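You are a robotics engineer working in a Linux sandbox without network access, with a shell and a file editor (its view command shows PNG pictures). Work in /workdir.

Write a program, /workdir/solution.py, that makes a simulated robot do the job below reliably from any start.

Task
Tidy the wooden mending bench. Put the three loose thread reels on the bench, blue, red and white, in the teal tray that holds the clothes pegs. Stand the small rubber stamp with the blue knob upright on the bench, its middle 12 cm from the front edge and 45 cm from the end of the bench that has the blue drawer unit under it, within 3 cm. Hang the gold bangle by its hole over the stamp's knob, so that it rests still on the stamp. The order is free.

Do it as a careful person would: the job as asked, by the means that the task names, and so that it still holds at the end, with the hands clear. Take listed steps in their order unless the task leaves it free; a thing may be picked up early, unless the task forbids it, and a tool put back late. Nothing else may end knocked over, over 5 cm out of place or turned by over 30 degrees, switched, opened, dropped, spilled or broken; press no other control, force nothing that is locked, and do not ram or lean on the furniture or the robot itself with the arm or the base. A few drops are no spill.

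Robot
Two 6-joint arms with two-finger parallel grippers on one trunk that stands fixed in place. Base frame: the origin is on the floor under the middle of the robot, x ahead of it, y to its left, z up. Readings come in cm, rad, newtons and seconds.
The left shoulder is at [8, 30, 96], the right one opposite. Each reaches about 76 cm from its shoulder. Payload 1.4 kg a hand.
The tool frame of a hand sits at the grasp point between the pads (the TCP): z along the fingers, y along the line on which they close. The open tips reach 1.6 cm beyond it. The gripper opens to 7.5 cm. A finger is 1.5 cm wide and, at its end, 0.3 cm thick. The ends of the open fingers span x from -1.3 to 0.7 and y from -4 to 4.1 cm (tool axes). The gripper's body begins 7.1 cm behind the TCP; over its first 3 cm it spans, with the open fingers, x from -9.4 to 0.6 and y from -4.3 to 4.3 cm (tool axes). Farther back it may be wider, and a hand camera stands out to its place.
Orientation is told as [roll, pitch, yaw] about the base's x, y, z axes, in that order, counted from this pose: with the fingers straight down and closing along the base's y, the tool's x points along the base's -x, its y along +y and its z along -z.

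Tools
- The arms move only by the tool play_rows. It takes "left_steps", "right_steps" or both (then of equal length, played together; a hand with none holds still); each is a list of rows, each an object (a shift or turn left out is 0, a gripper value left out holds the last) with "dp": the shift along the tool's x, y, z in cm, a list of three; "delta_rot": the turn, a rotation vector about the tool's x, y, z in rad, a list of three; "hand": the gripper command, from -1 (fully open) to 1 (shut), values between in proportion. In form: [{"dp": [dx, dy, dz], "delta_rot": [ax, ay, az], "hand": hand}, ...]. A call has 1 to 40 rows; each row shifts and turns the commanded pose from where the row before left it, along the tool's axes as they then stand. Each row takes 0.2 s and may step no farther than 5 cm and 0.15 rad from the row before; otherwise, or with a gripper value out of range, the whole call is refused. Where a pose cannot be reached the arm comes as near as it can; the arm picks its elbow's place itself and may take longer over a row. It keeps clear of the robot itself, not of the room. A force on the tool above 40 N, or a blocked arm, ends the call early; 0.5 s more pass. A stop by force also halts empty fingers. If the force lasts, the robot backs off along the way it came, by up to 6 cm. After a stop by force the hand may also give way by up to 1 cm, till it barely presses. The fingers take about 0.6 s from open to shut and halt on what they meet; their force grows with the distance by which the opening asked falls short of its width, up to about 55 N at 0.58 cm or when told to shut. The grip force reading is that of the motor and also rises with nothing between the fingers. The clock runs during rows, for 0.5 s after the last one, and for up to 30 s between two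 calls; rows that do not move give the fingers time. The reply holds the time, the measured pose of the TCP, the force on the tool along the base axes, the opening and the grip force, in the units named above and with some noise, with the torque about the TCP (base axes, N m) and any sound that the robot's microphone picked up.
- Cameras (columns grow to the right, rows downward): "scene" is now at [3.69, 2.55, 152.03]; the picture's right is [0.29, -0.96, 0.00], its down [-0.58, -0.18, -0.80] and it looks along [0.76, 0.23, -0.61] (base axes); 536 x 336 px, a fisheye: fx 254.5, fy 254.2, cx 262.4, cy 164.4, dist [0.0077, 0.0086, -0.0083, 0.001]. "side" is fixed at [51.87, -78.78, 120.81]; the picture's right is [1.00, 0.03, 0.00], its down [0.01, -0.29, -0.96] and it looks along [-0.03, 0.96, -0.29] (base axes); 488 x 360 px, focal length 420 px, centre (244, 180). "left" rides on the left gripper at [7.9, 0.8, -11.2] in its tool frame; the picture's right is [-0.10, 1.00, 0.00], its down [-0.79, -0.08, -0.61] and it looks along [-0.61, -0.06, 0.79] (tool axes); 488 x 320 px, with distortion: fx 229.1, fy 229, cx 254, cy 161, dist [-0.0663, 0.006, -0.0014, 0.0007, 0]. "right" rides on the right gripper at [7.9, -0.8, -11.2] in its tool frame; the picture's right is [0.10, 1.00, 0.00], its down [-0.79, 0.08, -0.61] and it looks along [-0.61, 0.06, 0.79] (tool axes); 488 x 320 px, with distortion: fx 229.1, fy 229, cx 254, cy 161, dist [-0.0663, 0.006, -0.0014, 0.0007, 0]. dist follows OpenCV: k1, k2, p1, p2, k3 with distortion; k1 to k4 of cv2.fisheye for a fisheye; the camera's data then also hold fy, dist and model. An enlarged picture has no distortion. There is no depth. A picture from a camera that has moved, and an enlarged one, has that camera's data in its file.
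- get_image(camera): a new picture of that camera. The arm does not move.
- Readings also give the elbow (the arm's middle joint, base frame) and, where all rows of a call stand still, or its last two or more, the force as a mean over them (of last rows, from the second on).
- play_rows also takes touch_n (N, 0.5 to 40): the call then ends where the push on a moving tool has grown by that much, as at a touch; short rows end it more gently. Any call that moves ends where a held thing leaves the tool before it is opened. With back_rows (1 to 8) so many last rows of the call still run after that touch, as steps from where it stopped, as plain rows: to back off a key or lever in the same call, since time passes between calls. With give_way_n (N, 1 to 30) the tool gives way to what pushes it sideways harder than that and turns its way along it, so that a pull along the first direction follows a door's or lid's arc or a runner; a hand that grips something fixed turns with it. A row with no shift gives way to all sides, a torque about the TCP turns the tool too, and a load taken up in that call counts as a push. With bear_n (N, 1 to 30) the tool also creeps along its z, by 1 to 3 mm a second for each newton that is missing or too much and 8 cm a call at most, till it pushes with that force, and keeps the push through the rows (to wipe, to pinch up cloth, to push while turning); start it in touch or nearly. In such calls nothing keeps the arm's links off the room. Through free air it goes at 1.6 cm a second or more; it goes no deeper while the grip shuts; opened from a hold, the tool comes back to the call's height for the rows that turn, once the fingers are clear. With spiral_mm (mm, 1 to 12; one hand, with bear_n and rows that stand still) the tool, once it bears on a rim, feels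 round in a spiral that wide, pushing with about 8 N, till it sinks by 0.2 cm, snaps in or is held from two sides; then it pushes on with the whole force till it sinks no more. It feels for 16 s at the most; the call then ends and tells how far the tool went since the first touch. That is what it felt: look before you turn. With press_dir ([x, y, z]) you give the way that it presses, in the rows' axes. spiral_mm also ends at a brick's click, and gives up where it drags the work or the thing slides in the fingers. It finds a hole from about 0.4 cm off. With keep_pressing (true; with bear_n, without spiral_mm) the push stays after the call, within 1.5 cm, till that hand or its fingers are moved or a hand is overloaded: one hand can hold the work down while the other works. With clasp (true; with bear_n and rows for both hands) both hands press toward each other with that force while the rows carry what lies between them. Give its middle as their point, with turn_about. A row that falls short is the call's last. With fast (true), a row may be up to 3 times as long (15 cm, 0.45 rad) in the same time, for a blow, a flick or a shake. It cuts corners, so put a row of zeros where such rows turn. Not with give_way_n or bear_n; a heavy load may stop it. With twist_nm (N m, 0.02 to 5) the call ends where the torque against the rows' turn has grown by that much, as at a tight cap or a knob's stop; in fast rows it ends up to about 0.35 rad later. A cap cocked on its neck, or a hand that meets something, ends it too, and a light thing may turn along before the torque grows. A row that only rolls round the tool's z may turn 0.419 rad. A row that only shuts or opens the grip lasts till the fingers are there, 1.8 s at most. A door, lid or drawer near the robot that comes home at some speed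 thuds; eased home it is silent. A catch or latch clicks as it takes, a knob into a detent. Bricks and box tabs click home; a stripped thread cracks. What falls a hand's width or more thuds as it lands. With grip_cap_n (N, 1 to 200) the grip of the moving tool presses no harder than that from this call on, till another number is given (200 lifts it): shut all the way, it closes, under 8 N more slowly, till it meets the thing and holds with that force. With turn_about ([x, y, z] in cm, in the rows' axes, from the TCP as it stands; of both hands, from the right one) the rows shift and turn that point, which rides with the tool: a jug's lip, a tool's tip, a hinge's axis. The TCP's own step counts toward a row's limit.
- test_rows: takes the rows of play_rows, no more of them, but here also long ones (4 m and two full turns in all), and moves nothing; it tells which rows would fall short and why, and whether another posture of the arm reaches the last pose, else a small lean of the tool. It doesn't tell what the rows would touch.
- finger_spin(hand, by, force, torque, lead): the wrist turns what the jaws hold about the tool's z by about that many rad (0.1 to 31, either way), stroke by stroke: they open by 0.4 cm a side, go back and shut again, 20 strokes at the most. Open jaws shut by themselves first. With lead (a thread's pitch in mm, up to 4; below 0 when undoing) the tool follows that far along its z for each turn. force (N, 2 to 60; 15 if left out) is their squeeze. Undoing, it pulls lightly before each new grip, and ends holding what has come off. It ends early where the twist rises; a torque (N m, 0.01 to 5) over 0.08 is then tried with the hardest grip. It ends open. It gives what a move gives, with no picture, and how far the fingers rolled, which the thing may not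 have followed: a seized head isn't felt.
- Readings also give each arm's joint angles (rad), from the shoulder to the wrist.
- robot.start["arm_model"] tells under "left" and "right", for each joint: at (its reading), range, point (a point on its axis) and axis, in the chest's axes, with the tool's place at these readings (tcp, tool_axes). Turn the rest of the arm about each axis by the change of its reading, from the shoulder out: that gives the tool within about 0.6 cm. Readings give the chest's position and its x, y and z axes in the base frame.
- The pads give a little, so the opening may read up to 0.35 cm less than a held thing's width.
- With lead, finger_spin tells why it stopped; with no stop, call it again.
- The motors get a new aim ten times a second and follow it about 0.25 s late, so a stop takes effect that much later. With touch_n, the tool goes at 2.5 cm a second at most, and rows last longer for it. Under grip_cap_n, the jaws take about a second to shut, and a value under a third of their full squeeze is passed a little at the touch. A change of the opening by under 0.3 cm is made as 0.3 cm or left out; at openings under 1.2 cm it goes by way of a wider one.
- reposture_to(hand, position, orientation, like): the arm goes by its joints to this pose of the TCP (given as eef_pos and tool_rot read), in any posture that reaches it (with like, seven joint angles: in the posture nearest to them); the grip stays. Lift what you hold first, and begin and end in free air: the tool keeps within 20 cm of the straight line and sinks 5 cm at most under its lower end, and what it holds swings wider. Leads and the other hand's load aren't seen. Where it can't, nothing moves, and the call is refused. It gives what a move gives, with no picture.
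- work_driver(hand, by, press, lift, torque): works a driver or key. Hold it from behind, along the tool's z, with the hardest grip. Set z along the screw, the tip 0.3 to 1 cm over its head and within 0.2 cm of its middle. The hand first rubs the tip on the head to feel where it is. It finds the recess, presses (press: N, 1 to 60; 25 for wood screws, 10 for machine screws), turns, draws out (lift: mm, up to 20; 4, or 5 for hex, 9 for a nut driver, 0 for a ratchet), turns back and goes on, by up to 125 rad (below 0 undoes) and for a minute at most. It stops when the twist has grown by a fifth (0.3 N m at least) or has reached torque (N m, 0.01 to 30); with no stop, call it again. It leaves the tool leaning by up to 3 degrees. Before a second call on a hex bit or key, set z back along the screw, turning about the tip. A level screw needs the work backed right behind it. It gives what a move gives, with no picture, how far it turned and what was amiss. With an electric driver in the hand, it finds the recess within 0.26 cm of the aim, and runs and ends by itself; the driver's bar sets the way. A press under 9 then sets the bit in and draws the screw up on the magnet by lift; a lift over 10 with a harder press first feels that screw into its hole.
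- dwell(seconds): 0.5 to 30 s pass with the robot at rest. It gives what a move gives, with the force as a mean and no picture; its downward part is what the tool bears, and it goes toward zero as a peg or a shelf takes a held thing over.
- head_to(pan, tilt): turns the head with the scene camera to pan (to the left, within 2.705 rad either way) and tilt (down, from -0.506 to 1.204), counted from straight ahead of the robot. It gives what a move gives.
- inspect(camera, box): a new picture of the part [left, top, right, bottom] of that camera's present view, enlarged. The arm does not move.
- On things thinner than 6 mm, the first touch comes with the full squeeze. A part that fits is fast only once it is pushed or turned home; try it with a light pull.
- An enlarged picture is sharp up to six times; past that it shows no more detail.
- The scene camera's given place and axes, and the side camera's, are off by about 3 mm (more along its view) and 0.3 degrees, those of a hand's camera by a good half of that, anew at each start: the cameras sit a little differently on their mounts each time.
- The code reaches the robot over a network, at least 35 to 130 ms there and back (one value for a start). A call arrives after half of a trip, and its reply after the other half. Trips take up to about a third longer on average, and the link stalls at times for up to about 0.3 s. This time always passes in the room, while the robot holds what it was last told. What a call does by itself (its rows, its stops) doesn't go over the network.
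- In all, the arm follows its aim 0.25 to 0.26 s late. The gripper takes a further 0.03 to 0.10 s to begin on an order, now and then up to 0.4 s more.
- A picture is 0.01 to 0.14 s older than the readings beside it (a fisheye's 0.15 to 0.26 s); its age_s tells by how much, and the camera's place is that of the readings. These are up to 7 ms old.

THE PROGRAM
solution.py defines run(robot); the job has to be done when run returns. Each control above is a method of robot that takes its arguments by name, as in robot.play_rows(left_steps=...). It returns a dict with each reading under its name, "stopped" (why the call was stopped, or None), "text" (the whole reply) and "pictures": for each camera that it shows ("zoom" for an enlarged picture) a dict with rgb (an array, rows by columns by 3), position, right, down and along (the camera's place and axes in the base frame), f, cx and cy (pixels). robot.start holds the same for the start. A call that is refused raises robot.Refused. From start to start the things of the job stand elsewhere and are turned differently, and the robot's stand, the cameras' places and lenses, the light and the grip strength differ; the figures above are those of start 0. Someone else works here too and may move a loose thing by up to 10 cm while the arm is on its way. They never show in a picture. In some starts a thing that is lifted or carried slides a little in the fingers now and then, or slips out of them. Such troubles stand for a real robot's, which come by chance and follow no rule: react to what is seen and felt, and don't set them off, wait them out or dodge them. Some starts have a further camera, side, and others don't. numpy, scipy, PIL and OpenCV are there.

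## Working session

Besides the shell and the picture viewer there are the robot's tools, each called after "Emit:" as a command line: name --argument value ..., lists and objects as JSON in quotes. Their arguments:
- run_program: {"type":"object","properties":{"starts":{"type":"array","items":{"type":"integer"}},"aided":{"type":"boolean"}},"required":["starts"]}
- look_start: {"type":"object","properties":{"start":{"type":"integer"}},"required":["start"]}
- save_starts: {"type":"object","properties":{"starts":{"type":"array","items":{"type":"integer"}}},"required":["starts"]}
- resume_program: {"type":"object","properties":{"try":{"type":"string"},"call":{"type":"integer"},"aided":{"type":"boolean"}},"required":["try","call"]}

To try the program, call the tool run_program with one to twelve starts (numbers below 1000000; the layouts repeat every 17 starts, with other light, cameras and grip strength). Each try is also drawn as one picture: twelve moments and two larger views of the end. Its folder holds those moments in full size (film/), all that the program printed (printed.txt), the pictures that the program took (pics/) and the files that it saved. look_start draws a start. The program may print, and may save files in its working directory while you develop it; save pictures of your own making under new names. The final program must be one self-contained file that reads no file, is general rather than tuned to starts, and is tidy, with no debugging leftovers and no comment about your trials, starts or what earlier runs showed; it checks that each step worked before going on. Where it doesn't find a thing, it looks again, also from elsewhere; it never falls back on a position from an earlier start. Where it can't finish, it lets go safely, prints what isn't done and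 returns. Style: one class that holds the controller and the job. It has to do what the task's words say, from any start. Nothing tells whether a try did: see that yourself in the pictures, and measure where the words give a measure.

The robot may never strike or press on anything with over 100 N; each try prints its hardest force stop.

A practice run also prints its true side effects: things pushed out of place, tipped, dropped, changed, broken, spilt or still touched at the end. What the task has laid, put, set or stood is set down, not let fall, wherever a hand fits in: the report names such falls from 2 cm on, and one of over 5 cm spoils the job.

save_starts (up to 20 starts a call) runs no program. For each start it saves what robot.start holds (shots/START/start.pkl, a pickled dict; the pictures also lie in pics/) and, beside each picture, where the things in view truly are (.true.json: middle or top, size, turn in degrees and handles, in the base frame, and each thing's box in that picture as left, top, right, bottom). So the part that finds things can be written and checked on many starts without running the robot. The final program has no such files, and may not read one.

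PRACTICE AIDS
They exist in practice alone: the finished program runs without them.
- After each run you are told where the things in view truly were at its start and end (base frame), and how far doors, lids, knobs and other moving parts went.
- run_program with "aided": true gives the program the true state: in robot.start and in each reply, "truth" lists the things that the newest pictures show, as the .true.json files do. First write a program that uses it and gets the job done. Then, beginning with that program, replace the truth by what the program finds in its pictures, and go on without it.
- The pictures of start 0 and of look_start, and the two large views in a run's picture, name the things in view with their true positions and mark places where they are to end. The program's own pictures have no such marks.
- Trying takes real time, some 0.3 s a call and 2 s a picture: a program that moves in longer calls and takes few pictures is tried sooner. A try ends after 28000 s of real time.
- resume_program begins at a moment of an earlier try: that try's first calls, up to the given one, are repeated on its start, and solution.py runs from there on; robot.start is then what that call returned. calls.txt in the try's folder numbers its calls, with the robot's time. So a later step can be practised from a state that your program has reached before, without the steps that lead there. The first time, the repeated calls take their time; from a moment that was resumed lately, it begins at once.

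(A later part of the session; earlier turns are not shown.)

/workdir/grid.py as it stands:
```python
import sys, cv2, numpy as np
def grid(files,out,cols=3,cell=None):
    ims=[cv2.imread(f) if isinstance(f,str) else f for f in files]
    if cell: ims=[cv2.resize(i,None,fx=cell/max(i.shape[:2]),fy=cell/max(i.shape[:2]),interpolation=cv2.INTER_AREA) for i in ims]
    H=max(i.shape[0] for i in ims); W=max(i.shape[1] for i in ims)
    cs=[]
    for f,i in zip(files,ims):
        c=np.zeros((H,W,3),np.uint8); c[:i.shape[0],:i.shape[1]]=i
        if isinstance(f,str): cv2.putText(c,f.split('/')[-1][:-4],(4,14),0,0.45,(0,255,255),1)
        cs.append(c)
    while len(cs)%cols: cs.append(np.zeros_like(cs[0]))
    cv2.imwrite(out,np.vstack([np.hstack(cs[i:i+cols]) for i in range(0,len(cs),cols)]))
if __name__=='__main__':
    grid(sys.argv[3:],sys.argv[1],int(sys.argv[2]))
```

```bash
cd /workdir && cat job.py | sed -n 420,1000p
```

```text
    def clearance(self, poses, points, but=()):
        """The least gap between these tool-frame points and the things on the bench, for each pose."""
        places, axes = map(np.array, zip(*poses))
        cloud = points @ axes.transpose(0, 2, 1) + places[:, None]
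        gaps = [distance_to(thing, cloud).min(1) for name, thing in self.things.items() if name not in but]
        return np.min(gaps + [cloud[..., 2].min(1) - BENCH + 1.5], 0)

    def travel(self, hand, place, axes):
        """Go to a pose by the lowest of a few routes that is within reach and clears the things."""
        start, load = self.pose(hand), self.held.get(hand)
        points = hand_points(self.opening(hand))
        if load:
            points = np.vstack([points, thing_points(load.name) @ load.axes.T + load.place])
        but = [load.name] if load else []
        enough = min(2.0, self.clearance([start, (place, axes)], points, but).min() - 0.1)
        best = None
        for height in np.arange(BENCH + 4 if load else TRAVEL_HEIGHT, TRAVEL_HEIGHT + 7, 1.5):
            for back in (0, 4, 9):
                route = [(p + UP * max(height - p[2], 0) - back * turn(self.bearing(hand, p) * UP)[:, 0], r)
                         for p, r in (start, (place, axes))] + [(place, axes)]
                poses = [pose for a, b in zip([start] + route, route) for pose in self.between(a, b, 1.5)]
                gap = self.clearance(poses, points, but).min()
                if (best is None or gap > best[0]) and self.reachable(hand, route[:2]).all():
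                    best = gap, route
                if best and best[0] >= enough:
                    return self.play(hand, [self.as_read(hand, *pose) for pose in best[1]], 2.5 if load else 3.5)
        if best is None or best[0] < min(0.3, enough):
            raise Setback('no free way for the hand')
        return self.play(hand, [self.as_read(hand, *pose) for pose in best[1]], 2.0)

    def park(self, hand):
        """Take the hand up and out of the scene camera's view of the things."""
        spot = np.array([25.0, 44 * SIDE[hand], BENCH + 19]), tool_axes(0.5 * SIDE[hand], 0.3)
        place, axes = self.pose(hand)
        if np.linalg.norm(place - spot[0]) > 5:
            way = turn(self.bearing(hand, place) * UP)[:, 0]
            spare = np.clip(apart(place, np.array([6, 30 * SIDE[hand], 0])) - 48, 0, 6)
            above = place + UP * max(TRAVEL_HEIGHT + 1 - place[2], 0) - spare * way
            self.play(hand, [self.as_read(hand, above, axes), self.as_read(hand, *spot)], 3.5)

    # ------------------------------------------------------------------ scene camera

    def zoom(self, name, camera, points):
        """An enlarged view that takes in these points."""
        pixels = project(camera, points)
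        half = np.maximum(np.ptp(pixels, axis=0) / 2, 45)
        middle = (pixels.min(0) + pixels.max(0)) / 2
        half = np.minimum(half, camera.size / 2)
        middle = np.clip(middle, half, camera.size - half)
        box = [int(edge) for edge in (*(middle - half), *(middle + half))]
        return view_of(self.robot.inspect(camera=name, box=box)['pictures']['zoom'])

    def turn_head(self, pan, tilt):
        self.reading = self.robot.head_to(pan=pan, tilt=tilt)
        self.reading = self.robot.dwell(seconds=0.5)
        self.head = view_of(self.robot.get_image(camera='scene')['pictures']['scene'])

    def scene_view(self, points):
        view = self.zoom('scene', self.head, points)
        ball = 5.5 * unit(lattice([-1, 0, 1], [-1, 0, 1], [-1, 0, 1]))
        for hand in SIDE:
            place, axes = self.pose(hand)
            for side in (1, -1):
                hide(view, finger_points(self.opening(hand) - 0.6, side) * [1, 1.15, 1] @ axes.T + place)
            hide(view, lattice([-9.5, 3], [-4.5, 4.5], [-7, -19]) @ axes.T + place)
            hide(view, lattice([0, 10.5], [-2.5, 2.5], [-10, -14]) @ axes.T + place)
            hide(view, np.vstack([place - 19 * axes[:, 2] + ball, self.reading[hand + '_elbow'] + ball]))
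        return view

    def measure_bench(self):
        """Find the front edge and the end that has the blue drawer unit under it, and from them the stamp's place."""
        xs, ys = np.arange(20, 80, 0.5), np.arange(-130, 130, 0.5)
        pixels = project(self.head, lattice(xs, ys, [BENCH]).reshape(len(xs), len(ys), 3))
        wood = (sample(self.head.maps['wood'], pixels) > 0.5) & (sample(self.head.light, pixels) > -0.45)
        wood = cv2.morphologyEx(wood.astype(np.uint8), cv2.MORPH_OPEN, np.ones((7, 7), np.uint8))
        count, labels, stats, _ = cv2.connectedComponentsWithStats(wood)
        if count < 2:
            raise Setback('the bench is not in sight')
        top = labels == 1 + stats[1:, cv2.CC_STAT_AREA].argmax()
        row = np.argmax(top.sum(1) > 0.5 * top.sum(1).max())
        ends = ys[np.flatnonzero(top[row:].sum(0) > 20)[[0, -1]]]
        drawers = (sample(self.head.maps['blue'], pixels)[:row] > 0.5).sum(0) * (ys > ends[0]) * (ys < ends[1])
        if drawers.sum() < 50:
            raise Setback('the drawer unit is not in sight')
        side = 1 if np.average(ys, weights=drawers) > ends.mean() else -1
        corner = np.array([xs[row], ends[int(side > 0)], BENCH])
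        view = self.scene_view(corner + lattice([-6, 32], [8 * side, -75 * side], [0]))
        self.front, self.inward = bench_edge(view, corner + [0, -40 * side, 0], -np.eye(3)[0], 28)
        along = side * np.cross(UP, self.inward)
        end, _ = bench_edge(view, corner + 14 * self.inward, along, 10)
        self.goal = self.front + FROM_FRONT * self.inward + ((end - self.front) @ along - FROM_END) * along

    def bench_points(self, depths, sides):
        """Points of the bench top, by depth from its front edge and by distance to the left of the stamp's place."""
        grid = lattice(depths, sides)
        return self.goal + np.outer(grid[:, 0] - FROM_FRONT, self.inward) + np.outer(grid[:, 1], np.cross(UP, self.inward))

    def search(self, view, name, lying):
        """The best fit of a thing anywhere on the working part of the bench."""
        if name == 'tray':
            yaws, step = np.arange(0, np.pi, np.pi / 24), 1.0
        elif lying:
            yaws, step = np.arange(0, 2 * np.pi if name == 'stamp' else np.pi, np.pi / 10), 0.4
        else:
            yaws, step = np.arange(0, np.pi, np.pi / 8) if name == 'stamp' else [0], 0.4
        attitudes = [turn(yaw * UP) @ turn([np.pi / 2 * lying, 0, 0]) for yaw in yaws]
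        poses = [(tile + half_height(name, axes) * UP, axes) for axes in attitudes
                 for tile in self.bench_points(np.arange(3, 36, 8), np.arange(-44, 37, 8))]
        fit = best_fit(view, name, poses, lattice(span(4, step), span(4, step), [0]), [2, 2, 1e-3, 1e-3, 1e-3, 0.2],
                       0.7 * step)
        return self.track(view, fit)

    @staticmethod
    def track(view, thing):
        """The best fit of a thing near its last known pose."""
        yaws = {'tray': span(0.06, 0.03), 'stamp': span(0.25, 0.25)}.get(thing.name, [0])
        poses = [(thing.place, turn(yaw * UP) @ thing.axes) for yaw in yaws]
        return best_fit(view, thing.name, poses, lattice(span(1.5, 0.25), span(1.5, 0.25), [0]),
                        [2, 2, 1e-3, 1e-3, 1e-3, 0.15])

    def survey(self):
        """Update what the scene camera shows of the things; returns the names of those that it has found."""
        view = self.scene = self.scene_view(self.bench_points([-2, 34], [-48, 36]))
        found = set()
        for name in ('tray', 'stamp', 'bangle') + REELS:
            known = self.things.get(name)
            if any(load.name == name for load in self.held.values()):
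                continue
            fit = known and self.track(view, known)
            if not fit or fit.score < FOUND:
                if known and sample(view.free, project(view, outline(view, name, known.place, known.axes)[0])).mean() < 0.6:
                    continue
                for lying in (False, True) if name in REELS + ('stamp',) else (False,):
                    fit = self.search(view, name, lying)
                    if fit.score >= FOUND:
                        break
            if fit.score >= FOUND:
                self.things[name] = fit
                found.add(name)
        return found

    def survey_fully(self):
        """Survey with the arms out of the way, from several head poses if something is missing."""
        for hand in SIDE:
            self.park(hand)
        found = set()
        for pan, tilt in ((0, 0.9), (0.3, 0.75), (-0.3, 1.0), (0, 0.9)):
            self.turn_head(pan, tilt)
            try:
                if self.goal is None:
                    self.measure_bench()
            except Setback as setback:
                print(setback)
                continue
            found |= self.survey()
            if len(found) == len(SOLIDS):
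                break
        return found

    def find_peg_spots(self):
        """Places in the tray's frame where the pegs bear a standing reel, with how far it is from toppling there."""
        tray = self.things['tray']
        view = self.scene_view(thing_points('tray') @ tray.axes.T + tray.place)
        xs, ys = span(9, 0.15), span(5.4, 0.15)
        grid = lattice(xs, ys, [0]).reshape(len(xs), len(ys), 3)
        level = flat(grid @ tray.axes.T + tray.place)
        pegs = np.minimum(*(1 - sample(view.maps['teal'], project(view, level + height * UP))
                            for height in (PEG_TOP, PEG_TOP - 0.8))) > 0.5
        margin = np.full(pegs.shape, np.inf)
        foot = lattice(span(1.2, 0.15), span(1.2, 0.15))
        for angle in np.arange(12) * np.pi / 6:
            out = np.where(np.hypot(*foot.T) < 1.25, foot @ [np.cos(angle), np.sin(angle)], -9).reshape(17, 17)
            reach = np.full(pegs.shape, -1.0)
            for limit in np.arange(0, 1.2, 0.1):
                reach[cv2.dilate(pegs.astype(np.uint8), (out >= limit).astype(np.uint8), borderValue=0) > 0] = limit
            margin = np.minimum(margin, reach)
        margin = cv2.GaussianBlur(margin, (0, 0), 2.5)
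        inside = (np.abs(grid[..., 0]) < 6.4) & (np.abs(grid[..., 1]) < 3.7)
        inside[1::2] = inside[:, 1::2] = False
        self.peg_spots = grid[inside], margin[inside]

    # ------------------------------------------------------------------ hand cameras

    def hand_view(self, hand, points):
        """An enlarged view from the hand, placed by what is known of the hand's error, with the fingers hidden."""
        camera = camera_of(self.robot.start['pictures'][hand])
        place, axes = self.pose(hand)

        def carry(view, old_place, old_axes):
            spin = axes @ old_axes.T
            view.position, view.axes = place + spin @ (view.position - old_place), spin @ view.axes

        carry(camera, *self.read_pose(hand, self.robot.start))
        view = self.zoom(hand, camera, points)
        carry(view, *self.read_pose(hand))
        for side in (1, -1):
            hide(view, finger_points(self.opening(hand), side) @ axes.T + place)
        view.free *= 1 - cv2.dilate(view.maps['teal'], np.ones((5, 5)))
        return view

    @staticmethod
    def surroundings(thing, margin):
        points = thing_points(thing.name) @ thing.axes.T
        return thing.place + points + margin * unit(points)

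    @staticmethod
    def fit_near(view, thing, margin, spins=((0, 0, 0),)):
        ray = unit(thing.place - view.position)
        across = unit(np.cross(ray, UP))
        shifts = lattice(span(margin, 0.2), span(margin, 0.2), span(0.7 * margin, 1.0))
        poses = [(thing.place, turn(spin) @ thing.axes) for spin in spins]
        return best_fit(view, thing.name, poses, shifts @ [across, np.cross(ray, across), ray], [2] * 3 + [0.07] * 3)

    def sight(self, hand, thing, margin, view=None):
        """Look at a resting thing from the hand, and correct the hand's pose so that the thing is where it is known to be."""
        view = view or self.hand_view(hand, self.surroundings(thing, margin + 0.7))
        seen = self.fit_near(view, thing, margin)
        if seen.score < FOUND - 0.05 or np.linalg.norm(seen.place - thing.place) > 1.3 * margin:
            raise Setback(f'the {thing.name} is not where it was')
        place, axes = self.pose(hand)
        lever = seen.place - (place - 18 * axes[:, 2])          # the error is mostly a turn at the wrist
        slope = np.vstack([np.cross(np.eye(3), lever).T / 0.7, np.cross(np.eye(3), seen.axes[:, 2]).T / 0.025,
                           np.eye(3) / (0.025 if hand in self.sighted else 0.07)])
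        miss = np.r_[(thing.place - seen.place) / 0.7, (thing.axes[:, 2] - seen.axes[:, 2]) / 0.025, 0, 0, 0]
        spin = turn(np.linalg.lstsq(slope, miss, rcond=None)[0])
        read_place, read_axes = self.read_pose(hand)
        self.error[hand] = (read_axes.T @ (thing.place + spin @ (place - seen.place) - read_place),
                            read_axes.T @ spin @ axes)
        self.sighted.add(hand)

    def load_in_room(self, hand):
        (place, axes), load = self.pose(hand), self.held[hand]
        return Record(name=load.name, place=place + axes @ load.place, axes=axes @ load.axes)

    def check_load(self, hand, view=None):
        """See how the held thing sits in the fingers now."""
        load, (place, axes) = self.load_in_room(hand), self.pose(hand)
        view = view or self.hand_view(hand, self.surroundings(load, 2.0))
        seen = self.fit_near(view, load, 1.4, [angle * axes[:, 1] for angle in span(0.4, 0.2)])
        if seen.score >= FOUND - 0.1:
            self.held[hand].place, self.held[hand].axes = axes.T @ (seen.place - place), axes.T @ seen.axes

    # ------------------------------------------------------------------ planning

    def grips(self, hand, thing):
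        """Ways to take a thing, as records of cost, tool pose, opening and the width to expect."""
        bearing = self.bearing(hand, thing.place)
        for swing, pitch in lattice(span(1.0, 0.2), np.arange(0.35, 0.9, 0.1)):
            cost = abs(swing) + 2 * abs(pitch - 0.5)
            if thing.name == 'bangle':
                for side in (1, -1):
                    axes = tool_axes(bearing + swing, pitch, -0.25 * side)
                    tube = thing.place + side * RING_RADIUS * unit(flat(axes[:, 1]))
                    place = tube - axes @ [0.3, 0, 1.3]
                    tips = np.vstack([finger_points(1.0, 1), finger_points(1.0, -1)]) @ axes.T + place
                    place += (BENCH - 0.05 - tips[:, 2].min()) * unit(-axes[:, 2]) / -axes[2, 2]
                    yield Record(cost=cost + 0.3 * (side != SIDE[hand]), place=place, axes=axes, opening=2.6, width=0.9)
            elif upright(thing):
                axes = tool_axes(bearing + swing, pitch)
                rise, width = (2.1, 3.05) if thing.name == 'stamp' else (1.0, 2.55)
                yield Record(cost=cost, place=thing.place + rise * UP + axes @ [0.25, 0, 0], axes=axes,
                             opening=width + 2.2, width=width)

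    @staticmethod
    def approach(thing, place, axes):
        """The poses from which a hand looks before it goes to this one: from well back, and from just above."""
        back = -unit(flat(axes[:, 2]))
        top = thing.place[2] + half_height(thing.name, thing.axes)
        far = flat(place + 11 * back) + UP * max(TRAVEL_HEIGHT, top + 4)
        near = flat(place + 1.5 * back) + UP * (top + 3.0)
        return (far, axes), (near, axes)

    def drops(self, hand, load, axes, spots):
        """The best tool pose in which to set a load down at one of the spots, or None."""
        along = (axes @ load.axes)[:, 2]
        rest = np.sign(along[2]) * UP if abs(along[2]) > 0.75 else unit(flat(along))
        axes = turn(turn_between(along, rest)) @ axes
        height = half_height(load.name, axes @ load.axes)
        points = hand_points(load.opening)
        options = []
        for spot in spots:
            for swing in span(1.0, 0.2):
                turned = turn((self.bearing(hand, spot.place) + swing - heading(-axes[:, 0])) * UP) @ axes
                place = spot.place + height * UP - turned @ load.place
                poses = [(place + rise * UP, turned) for rise in (0, 1.5, 3, spot.rise)]
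                gap = self.clearance(poses, points, (load.name, *spot.but)).min()
                cost = spot.cost + abs(swing) + 4 * max(1.3 - gap, 0) + spot.turn_cost(turned, turned @ load.axes)
                if gap > 0.2:
                    options.append(Record(cost=cost, place=place, axes=turned, spot=spot))
        options = sorted(options, key=lambda option: option.cost)[:40]
        if options:
            fine = self.reachable(hand, [(o.place + rise * UP, o.axes) for o in options for rise in (0, o.spot.rise + 1)])
            return next((o for o, ok in zip(options, fine.reshape(-1, 2).all(1)) if ok), None)
        return None

    def plan(self, thing, spots):
        """The cheapest hand and grip that can take a thing to one of the spots, or None."""
        options = []
        for hand in SIDE:
            grips = list(self.grips(hand, thing))
            if not grips:
                continue
            fine = self.reachable(hand, [pose for grip in grips for pose in (
                (grip.place, grip.axes), (grip.place + 4.5 * UP, grip.axes), *self.approach(thing, grip.place, grip.axes))])
            for grip in (grip for grip, ok in zip(grips, fine.reshape(-1, 4).all(1)) if ok):
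                _, near = self.approach(thing, grip.place, grip.axes)
                path = self.between(near, (grip.place, grip.axes), 1.0) + [near]
                gap = self.clearance(path, hand_points(grip.opening), [thing.name]).min()
                eye = near[0] + grip.axes @ [7.9, 0, -11.2]
                sightline = [(eye + share * (thing.place - eye), grip.axes) for share in np.linspace(0.2, 0.9, 10)]
                hidden = max(1.2 - self.clearance(sightline, np.zeros((1, 3)), [thing.name]).min(), 0)
                grip.cost += 4 * max(1.3 - gap, 0) + hidden + apart(thing.place, np.array([6, 30 * SIDE[hand], 0])) / 30
                grip.hand = hand
                if gap > 0.2:
                    options.append(grip)
        best, failed = None, set()
        for grip in sorted(options, key=lambda grip: grip.cost):
            kind = grip.hand, *np.round(grip.axes[2], 2)
            if best and grip.cost > best.total - 0.3:
                break
            if kind not in failed:
                drop = self.drops(grip.hand, self.as_load(thing, grip, grip.place, grip.axes), grip.axes, spots)
                if drop is None:
                    failed.add(kind)
                elif best is None or grip.cost + drop.cost < best.total:
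                    best, grip.total = grip, grip.cost + drop.cost
        return best

    @staticmethod
    def as_load(thing, grip, place, axes):
        return Record(name=thing.name, place=axes.T @ (thing.place - place), axes=axes.T @ thing.axes, width=grip.width,
                      opening=grip.width + (1.0 if thing.name == 'bangle' else 1.6))

    @staticmethod
    def spot(place, rise, cost=0.0, but=(), turn_cost=lambda tool, thing: 0):
        """A place of support, how high above it a load arrives, and what makes one way of setting it down better."""
        return Record(place=place, rise=rise, cost=cost, but=but, turn_cost=turn_cost)

    def tray_spots(self, name):
        tray, (local, margin) = self.things['tray'], self.peg_spots
        places = flat(local @ tray.axes.T + tray.place) + PEG_TOP * UP
        costs = 8 * (1 - margin) - 0.1 * (places - tray.place) @ self.inward
        for other in REELS:
            if other != name and other in self.things and self.in_tray(other):
                costs += 4 * np.maximum(4.2 - apart(places, self.things[other].place), 0) ** 2
        spots, costs = [], costs - costs.min()
        for _ in range(3):
            k = costs.argmin()
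            spots.append(self.spot(places[k], 4.6, costs[k]))
            costs = np.where(apart(places, places[k]) < 2.5, np.inf, costs)
        return spots

    def stamp_spots(self, _):
        """The block should lie across the way a hand comes in, so that the bangle is held over one of its ends."""
        across = self.bearing('left' if self.goal[1] > 0 else 'right', self.goal) + np.pi / 2
        return [self.spot(self.goal, 2.2, turn_cost=lambda tool, thing: 1.5 * max(
            abs(wrap(heading(thing[:, 0]) - across, np.pi)) - 0.3, 0))]

    def knob_spots(self, _):
        stamp = self.things['stamp']
        return [self.spot(flat(stamp.place) + BLOCK_TOP * UP, 6.6, but=('stamp',), turn_cost=lambda tool, thing: 2 * max(
            abs(wrap(heading(tool[:, 1]) - heading(stamp.axes[:, 0]), np.pi)) - 0.25, 0))]

    def bare_spots(self, name):
        """Bare wood that both arms reach, away from the other things and from the stamp's place."""
        places = self.bench_points(np.arange(6, 20, 2), np.arange(-18, 19, 2))
        around = places[:, None] + lattice(span(4, 1), span(4, 1), [0])
        pixels = project(self.scene, around)
        bare = (sample(self.scene.maps['wood'], pixels) * sample(self.scene.free, pixels)).mean(1) > 0.95
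        for other, thing in self.things.items():
            bare &= (distance_to(thing, places + UP) > 5.5) | (other == name)
        bare &= (apart(places, self.goal) > 9.5) | (name != 'bangle')
        places = sorted(places[bare], key=lambda place: np.hypot(place[0] - 35, place[1]))[:6]
        return [self.spot(place, 2.2, 0.2 * k) for k, place in enumerate(places)]

    # ------------------------------------------------------------------ handling

    def pick(self, thing, grip):
        hand = grip.hand
        self.park('left' if hand == 'right' else 'right')
        far, near = self.approach(thing, grip.place, grip.axes)
        self.travel(hand, *far)
        self.set_opening(hand, grip.opening)
        if thing.name not in self.survey() and thing.name not in self.survey_fully():
            raise Setback(f'the {thing.name} is not in sight')
        if apart(self.things[thing.name].place, thing.place) > 0.6 or apart(self.pose(hand)[0], far[0]) > 5:
            raise Setback(f'the {thing.name} is not where it was')
        self.sight(hand, thing, 3.0 if hand in self.sighted else 4.0)
        self.travel(hand, *near)
        self.sight(hand, thing, 1.6)
        self.move(hand, *near, tolerance=0.4)
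        if not self.move(hand, grip.place + 0.9 * UP, grip.axes, tolerance=0.25):
            raise Setback(f'the hand is blocked on its way to the {thing.name}')
        self.sight(hand, thing, 1.0)
        self.move(hand, grip.place, grip.axes, tolerance=0.15, step=0.5, corrections=2)
        self.set_opening(hand, 0)
        if abs(self.opening(hand) - grip.width) > 0.45:
            self.set_opening(hand, grip.opening)
            raise Setback(f'the fingers have missed the {thing.name}')
        place, axes = self.pose(hand)
        self.held[hand] = self.as_load(thing, grip, place, axes)
        self.move(hand, place + 2.2 * UP, grip.axes, tolerance=0.6, corrections=1)
        self.check_load(hand)

    def drop_pose(self, hand, spots):
        drop = self.drops(hand, self.held[hand], self.pose(hand)[1], spots)
        if drop is None:
            raise Setback(f'no way to set the {self.held[hand].name} down')
        return drop

    def put(self, hand, find_spots):
        name = self.held[hand].name
        for _ in range(3):
            drop = self.drop_pose(hand, find_spots(name))
            self.travel(hand, drop.place + drop.spot.rise * UP, drop.axes)
            before = {other: thing.place for other, thing in self.things.items()}
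            self.survey()
            if all(apart(self.things[other].place, place) < 0.8 for other, place in before.items()):
                break
        else:
            raise Setback('things keep moving')
        for rise in (drop.spot.rise, 1.5):
            if drop.spot.but:
                self.line_up(hand, self.things[drop.spot.but[0]])
            else:
                self.check_load(hand)
            drop = self.drop_pose(hand, [drop.spot])
            self.move(hand, drop.place + rise * UP, drop.axes, tolerance=0.25)
        if drop.spot.but:
            self.line_up(hand, self.things[drop.spot.but[0]])
            drop = self.drop_pose(hand, [drop.spot])
        self.move(hand, drop.place + 0.7 * UP, drop.axes, tolerance=0.15, step=0.7)
        self.move(hand, drop.place - 0.1 * UP, drop.axes, tolerance=0.15, step=0.4, corrections=1)
        if self.pose(hand)[0][2] > drop.place[2] + 1.0:
            raise Setback(f'the {name} does not get down')
        self.release(hand)

    def line_up(self, hand, base):
        """See a load and the thing it goes onto in one picture."""
        load = self.load_in_room(hand)
        view = self.hand_view(hand, np.vstack([self.surroundings(load, 1.0), self.surroundings(base, 1.5)]))
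        self.check_load(hand, view)
        self.sight(hand, base, 1.6, view)

    def release(self, hand):
        """Open the fingers a little and draw them off upward."""
        thing, load = self.load_in_room(hand), self.held.pop(hand)
        along = thing.axes[:, 2]
        rest = np.sign(along[2]) * UP if upright(thing) else unit(flat(along))
        thing.axes = turn(turn_between(along, rest)) @ thing.axes
        self.things[thing.name] = thing
        self.set_opening(hand, load.opening)
        place, axes = self.pose(hand)
        aside = 1.2 * unit(flat(place - thing.place)) * (thing.name == 'bangle')
        self.move(hand, place + 1.8 * UP, axes, tolerance=0.5, step=0.6, corrections=1)
        self.move(hand, place + 5 * UP + aside, axes, tolerance=1.0, corrections=0)

    def transfer(self, name, find_spots):
        thing = self.things[name]
        grip = self.plan(thing, find_spots(name))
        if grip is None:
            find_spots = self.bare_spots            # hand it on by way of the bench
            grip = self.plan(thing, find_spots(name))
        if grip is None:
            raise Setback(f'no way to take the {name}')
        self.pick(thing, grip)
        self.put(grip.hand, find_spots)

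    # ------------------------------------------------------------------ the job

    def in_tray(self, name):
        tray = self.things['tray']
        return (np.abs((self.things[name].place - tray.place) @ tray.axes)[:2] < [9, 5.6]).all()

    def stamp_stands(self):
        stamp = self.things['stamp']
        return upright(stamp) and apart(stamp.place, self.goal) < 1.8

    def bangle_hangs(self):
        bangle, stamp = self.things['bangle'], self.things['stamp']
        return upright(stamp) and apart(bangle.place, stamp.place) < 1.5 and bangle.place[2] > BLOCK_TOP

    def open_steps(self):
        """What is left to do, as (thing, its spots), the most pressing first."""
        known = self.things.keys()
        reels = [name for name in REELS if {name, 'tray'} <= known and not self.in_tray(name)]
        steps = [(name, self.tray_spots) for name in sorted(reels, key=lambda name: self.things[name].place[0])]
        if 'stamp' in known and not self.stamp_stands():
            if 'bangle' in known and apart(self.things['bangle'].place, self.goal) < 8:
                steps.append(('bangle', self.bare_spots))
            else:
                steps.append(('stamp', self.stamp_spots))
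        elif {'stamp', 'bangle'} <= known and not self.bangle_hangs():
            steps.append(('bangle', self.knob_spots))
        return steps

    def run(self):
        self.survey_fully()
        self.find_peg_spots()
        checked = False
        while True:
            steps = [step for step in self.open_steps() if self.tries[step[0]] < TRIES]
            if not steps and checked:
                break
            checked = not steps
            try:
                if steps:
                    self.tries[steps[0][0]] += 1
                    self.transfer(*steps[0])
                else:
                    self.survey_fully()
            except Setback as setback:
                print('setback:', setback)
                for hand in list(self.held):
                    self.release(hand)
                self.survey_fully()
        print('left:', [step[0] for step in self.open_steps()])


def run(robot):
    BenchJob(robot).run()
```

```bash
cd /workdir && cat hook.py mk.sh fits.py; ls; ls runs
```

```text
# development only: logs calls, pictures and fits
import numpy as np, pickle, time, traceback, cv2
def install(G):
    J=G['BenchJob']; log=open('log.txt','w'); fits=[]; state={'pic':None,'n':0}
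    np.set_printoptions(precision=2,suppress=True,linewidth=220)
    def say(*a): print(*a,file=log,flush=True)
    def wrap(name,after):
        f=getattr(J,name)
        def g(self,*a,**k):
            try: r=f(self,*a,**k)
            except G['Setback'] as e: say('  !!',name,e); raise
            after(self,r,*a,**k); return r
        setattr(J,name,g)
    def played(s,r,hand,aims,step,**k):
        p,R=s.read_pose(hand); R_=s.reading
        extra=[x for x in R_['text'].split('\n') if not x.startswith(('left_','right_','left joints','right joints','che','head','clock','stops so far'))]
        say('    play#%d'%state['n'],hand[0],'true',s.pose(hand)[0],'lag',s.aim[hand][0]-p,'F',R_[hand+'_force'],'w',R_[hand+'_grip_width'],extra or '')
    wrap('play',played)
    wrap('set_opening',lambda s,r,hand,w,*a,**k:say('   open#%d'%state['n'],hand[0],round(w,2),'->',s.opening(hand),s.reading[hand+'_grasp_force'],s.pose(hand)[0],s.reading['stopped'] or ''))
    deg=lambda R:np.degrees(G['turn_of'](R))
    wrap('sight',lambda s,r,hand,*a,**k:say('   error',hand[0],s.error[hand][0],deg(s.error[hand][1])))
    wrap('check_load',lambda s,r,hand,*a,**k:hand in s.held and say('   load',s.held[hand].place,'up',s.load_in_room(hand).axes[:,2]))
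    wrap('survey',lambda s,r,*a,**k:say('  survey#%d'%state['n'],' '.join(f"{n[:4]}{t.place}{t.score:.2f}{'' if G['upright'](t) else 'L'}" if n in r else f'{n[:4]}?' for n,t in s.things.items())))
    wrap('measure_bench',lambda s,r:say('goal',s.goal,s.inward))
    wrap('plan',lambda s,g,t,sp:say('PLAN#%d'%state['n'],t.name,t.place,g and (g.hand,round(float(g.total),1),'z',g.axes[:,2],g.place)))
    wrap('drop_pose',lambda s,d,*a:say('   drop',d.spot.place,d.place,d.axes[:,2],round(float(d.cost),1)))
    for n in('move','travel','pick','put'): wrap(n,lambda *a,**k:None)
    vo=G['view_of']
    def view_of(p):
        v=vo(p); v.raw=p['rgb']; v.n=state['n']; return v
    G['view_of']=view_of
    def draw(v,t,txt,size=220):
        u=G['project'](v,G['outline'](v,t.name,t.place,t.axes)[0]); k=size/max(np.ptp(u,axis=0)*1.45); o=(u.min(0)+u.max(0))/2-size/2/k
        raw=(v.raw[:,:,::-1]*(.7+.3*v.free[...,None])).astype(np.uint8)
        im=cv2.warpAffine(raw,np.array([[k,0,-k*(o[0]-.5)-.5],[0,k,-k*(o[1]-.5)-.5]]),(size,size),flags=cv2.INTER_CUBIC)
        for q in (u-o)*k: cv2.circle(im,tuple(np.floor(q).astype(int)),1,(0,255,0),-1)
        cv2.putText(im,f'{v.n} {txt} {t.score:.2f}',(2,12),0,.42,(0,255,255),1); return im
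    fn=J.fit_near
    def fit_near(view,thing,*a,**k):
        t=fn(view,thing,*a,**k); say('   fit#%d'%view.n,t.name,'%.2f'%t.score,'off',t.place-thing.place,'rot',deg(t.axes@thing.axes.T)); fits.append((view.n,draw(view,t,t.name[:5]))); return t
    J.fit_near=staticmethod(fit_near)
    class Spy:
        def __init__(s,r): s._r=r; s.calls=[]
        def __getattr__(s,n):
            f=getattr(s._r,n)
            if not callable(f) or n=='Refused': return f
            def g(**k):
                r=f(**k); state['n']+=1; s.calls.append((n,k,r)); return r
            return g
    def run(robot):
        spy=Spy(robot); t0=time.time()
        try: J(spy).run()
        except Exception: say(traceback.format_exc()); print(traceback.format_exc()[-600:])
        say('real %.0fs calls %d'%(time.time()-t0,state['n'])); pickle.dump(fits,open('fits.pkl','wb')); pickle.dump((robot.start,spy.calls),open('calls.pkl','wb'))
    G['run']=run
cp job.py solution.py; printf "\nimport sys; sys.path.insert(0,'/workdir'); import hook; hook.install(globals())\n" >> solution.py
import sys,pickle
from grid import grid
F=pickle.load(open(sys.argv[1]+'/fits.pkl','rb')); lo,hi=(int(sys.argv[2]),int(sys.argv[3])) if len(sys.argv)>2 else (0,1e9)
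grid([im for n,im in F if lo<=n<=hi],'v/a.png',8,190 if len(F)>24 and len(sys.argv)<3 else None)
__pycache__
aided1.py
c1.py
c2.py
c3.py
dev.py
fits.py
grid.py
hook.py
job.py
m1.py
m2.py
mk.sh
mont.py
pics
runs
shape.py
shots
showlog.py
solution.py
start0
summ.py
t1.py
t2.py
t3.py
t4.py
t5.py
t6.py
v
vis.py
003_start3
004_start0
005_start0
006_start0
007_start0
008_start1
008_start2
008_start4
008_start5
008_start6
008_start9
009_start0
009_start6
```

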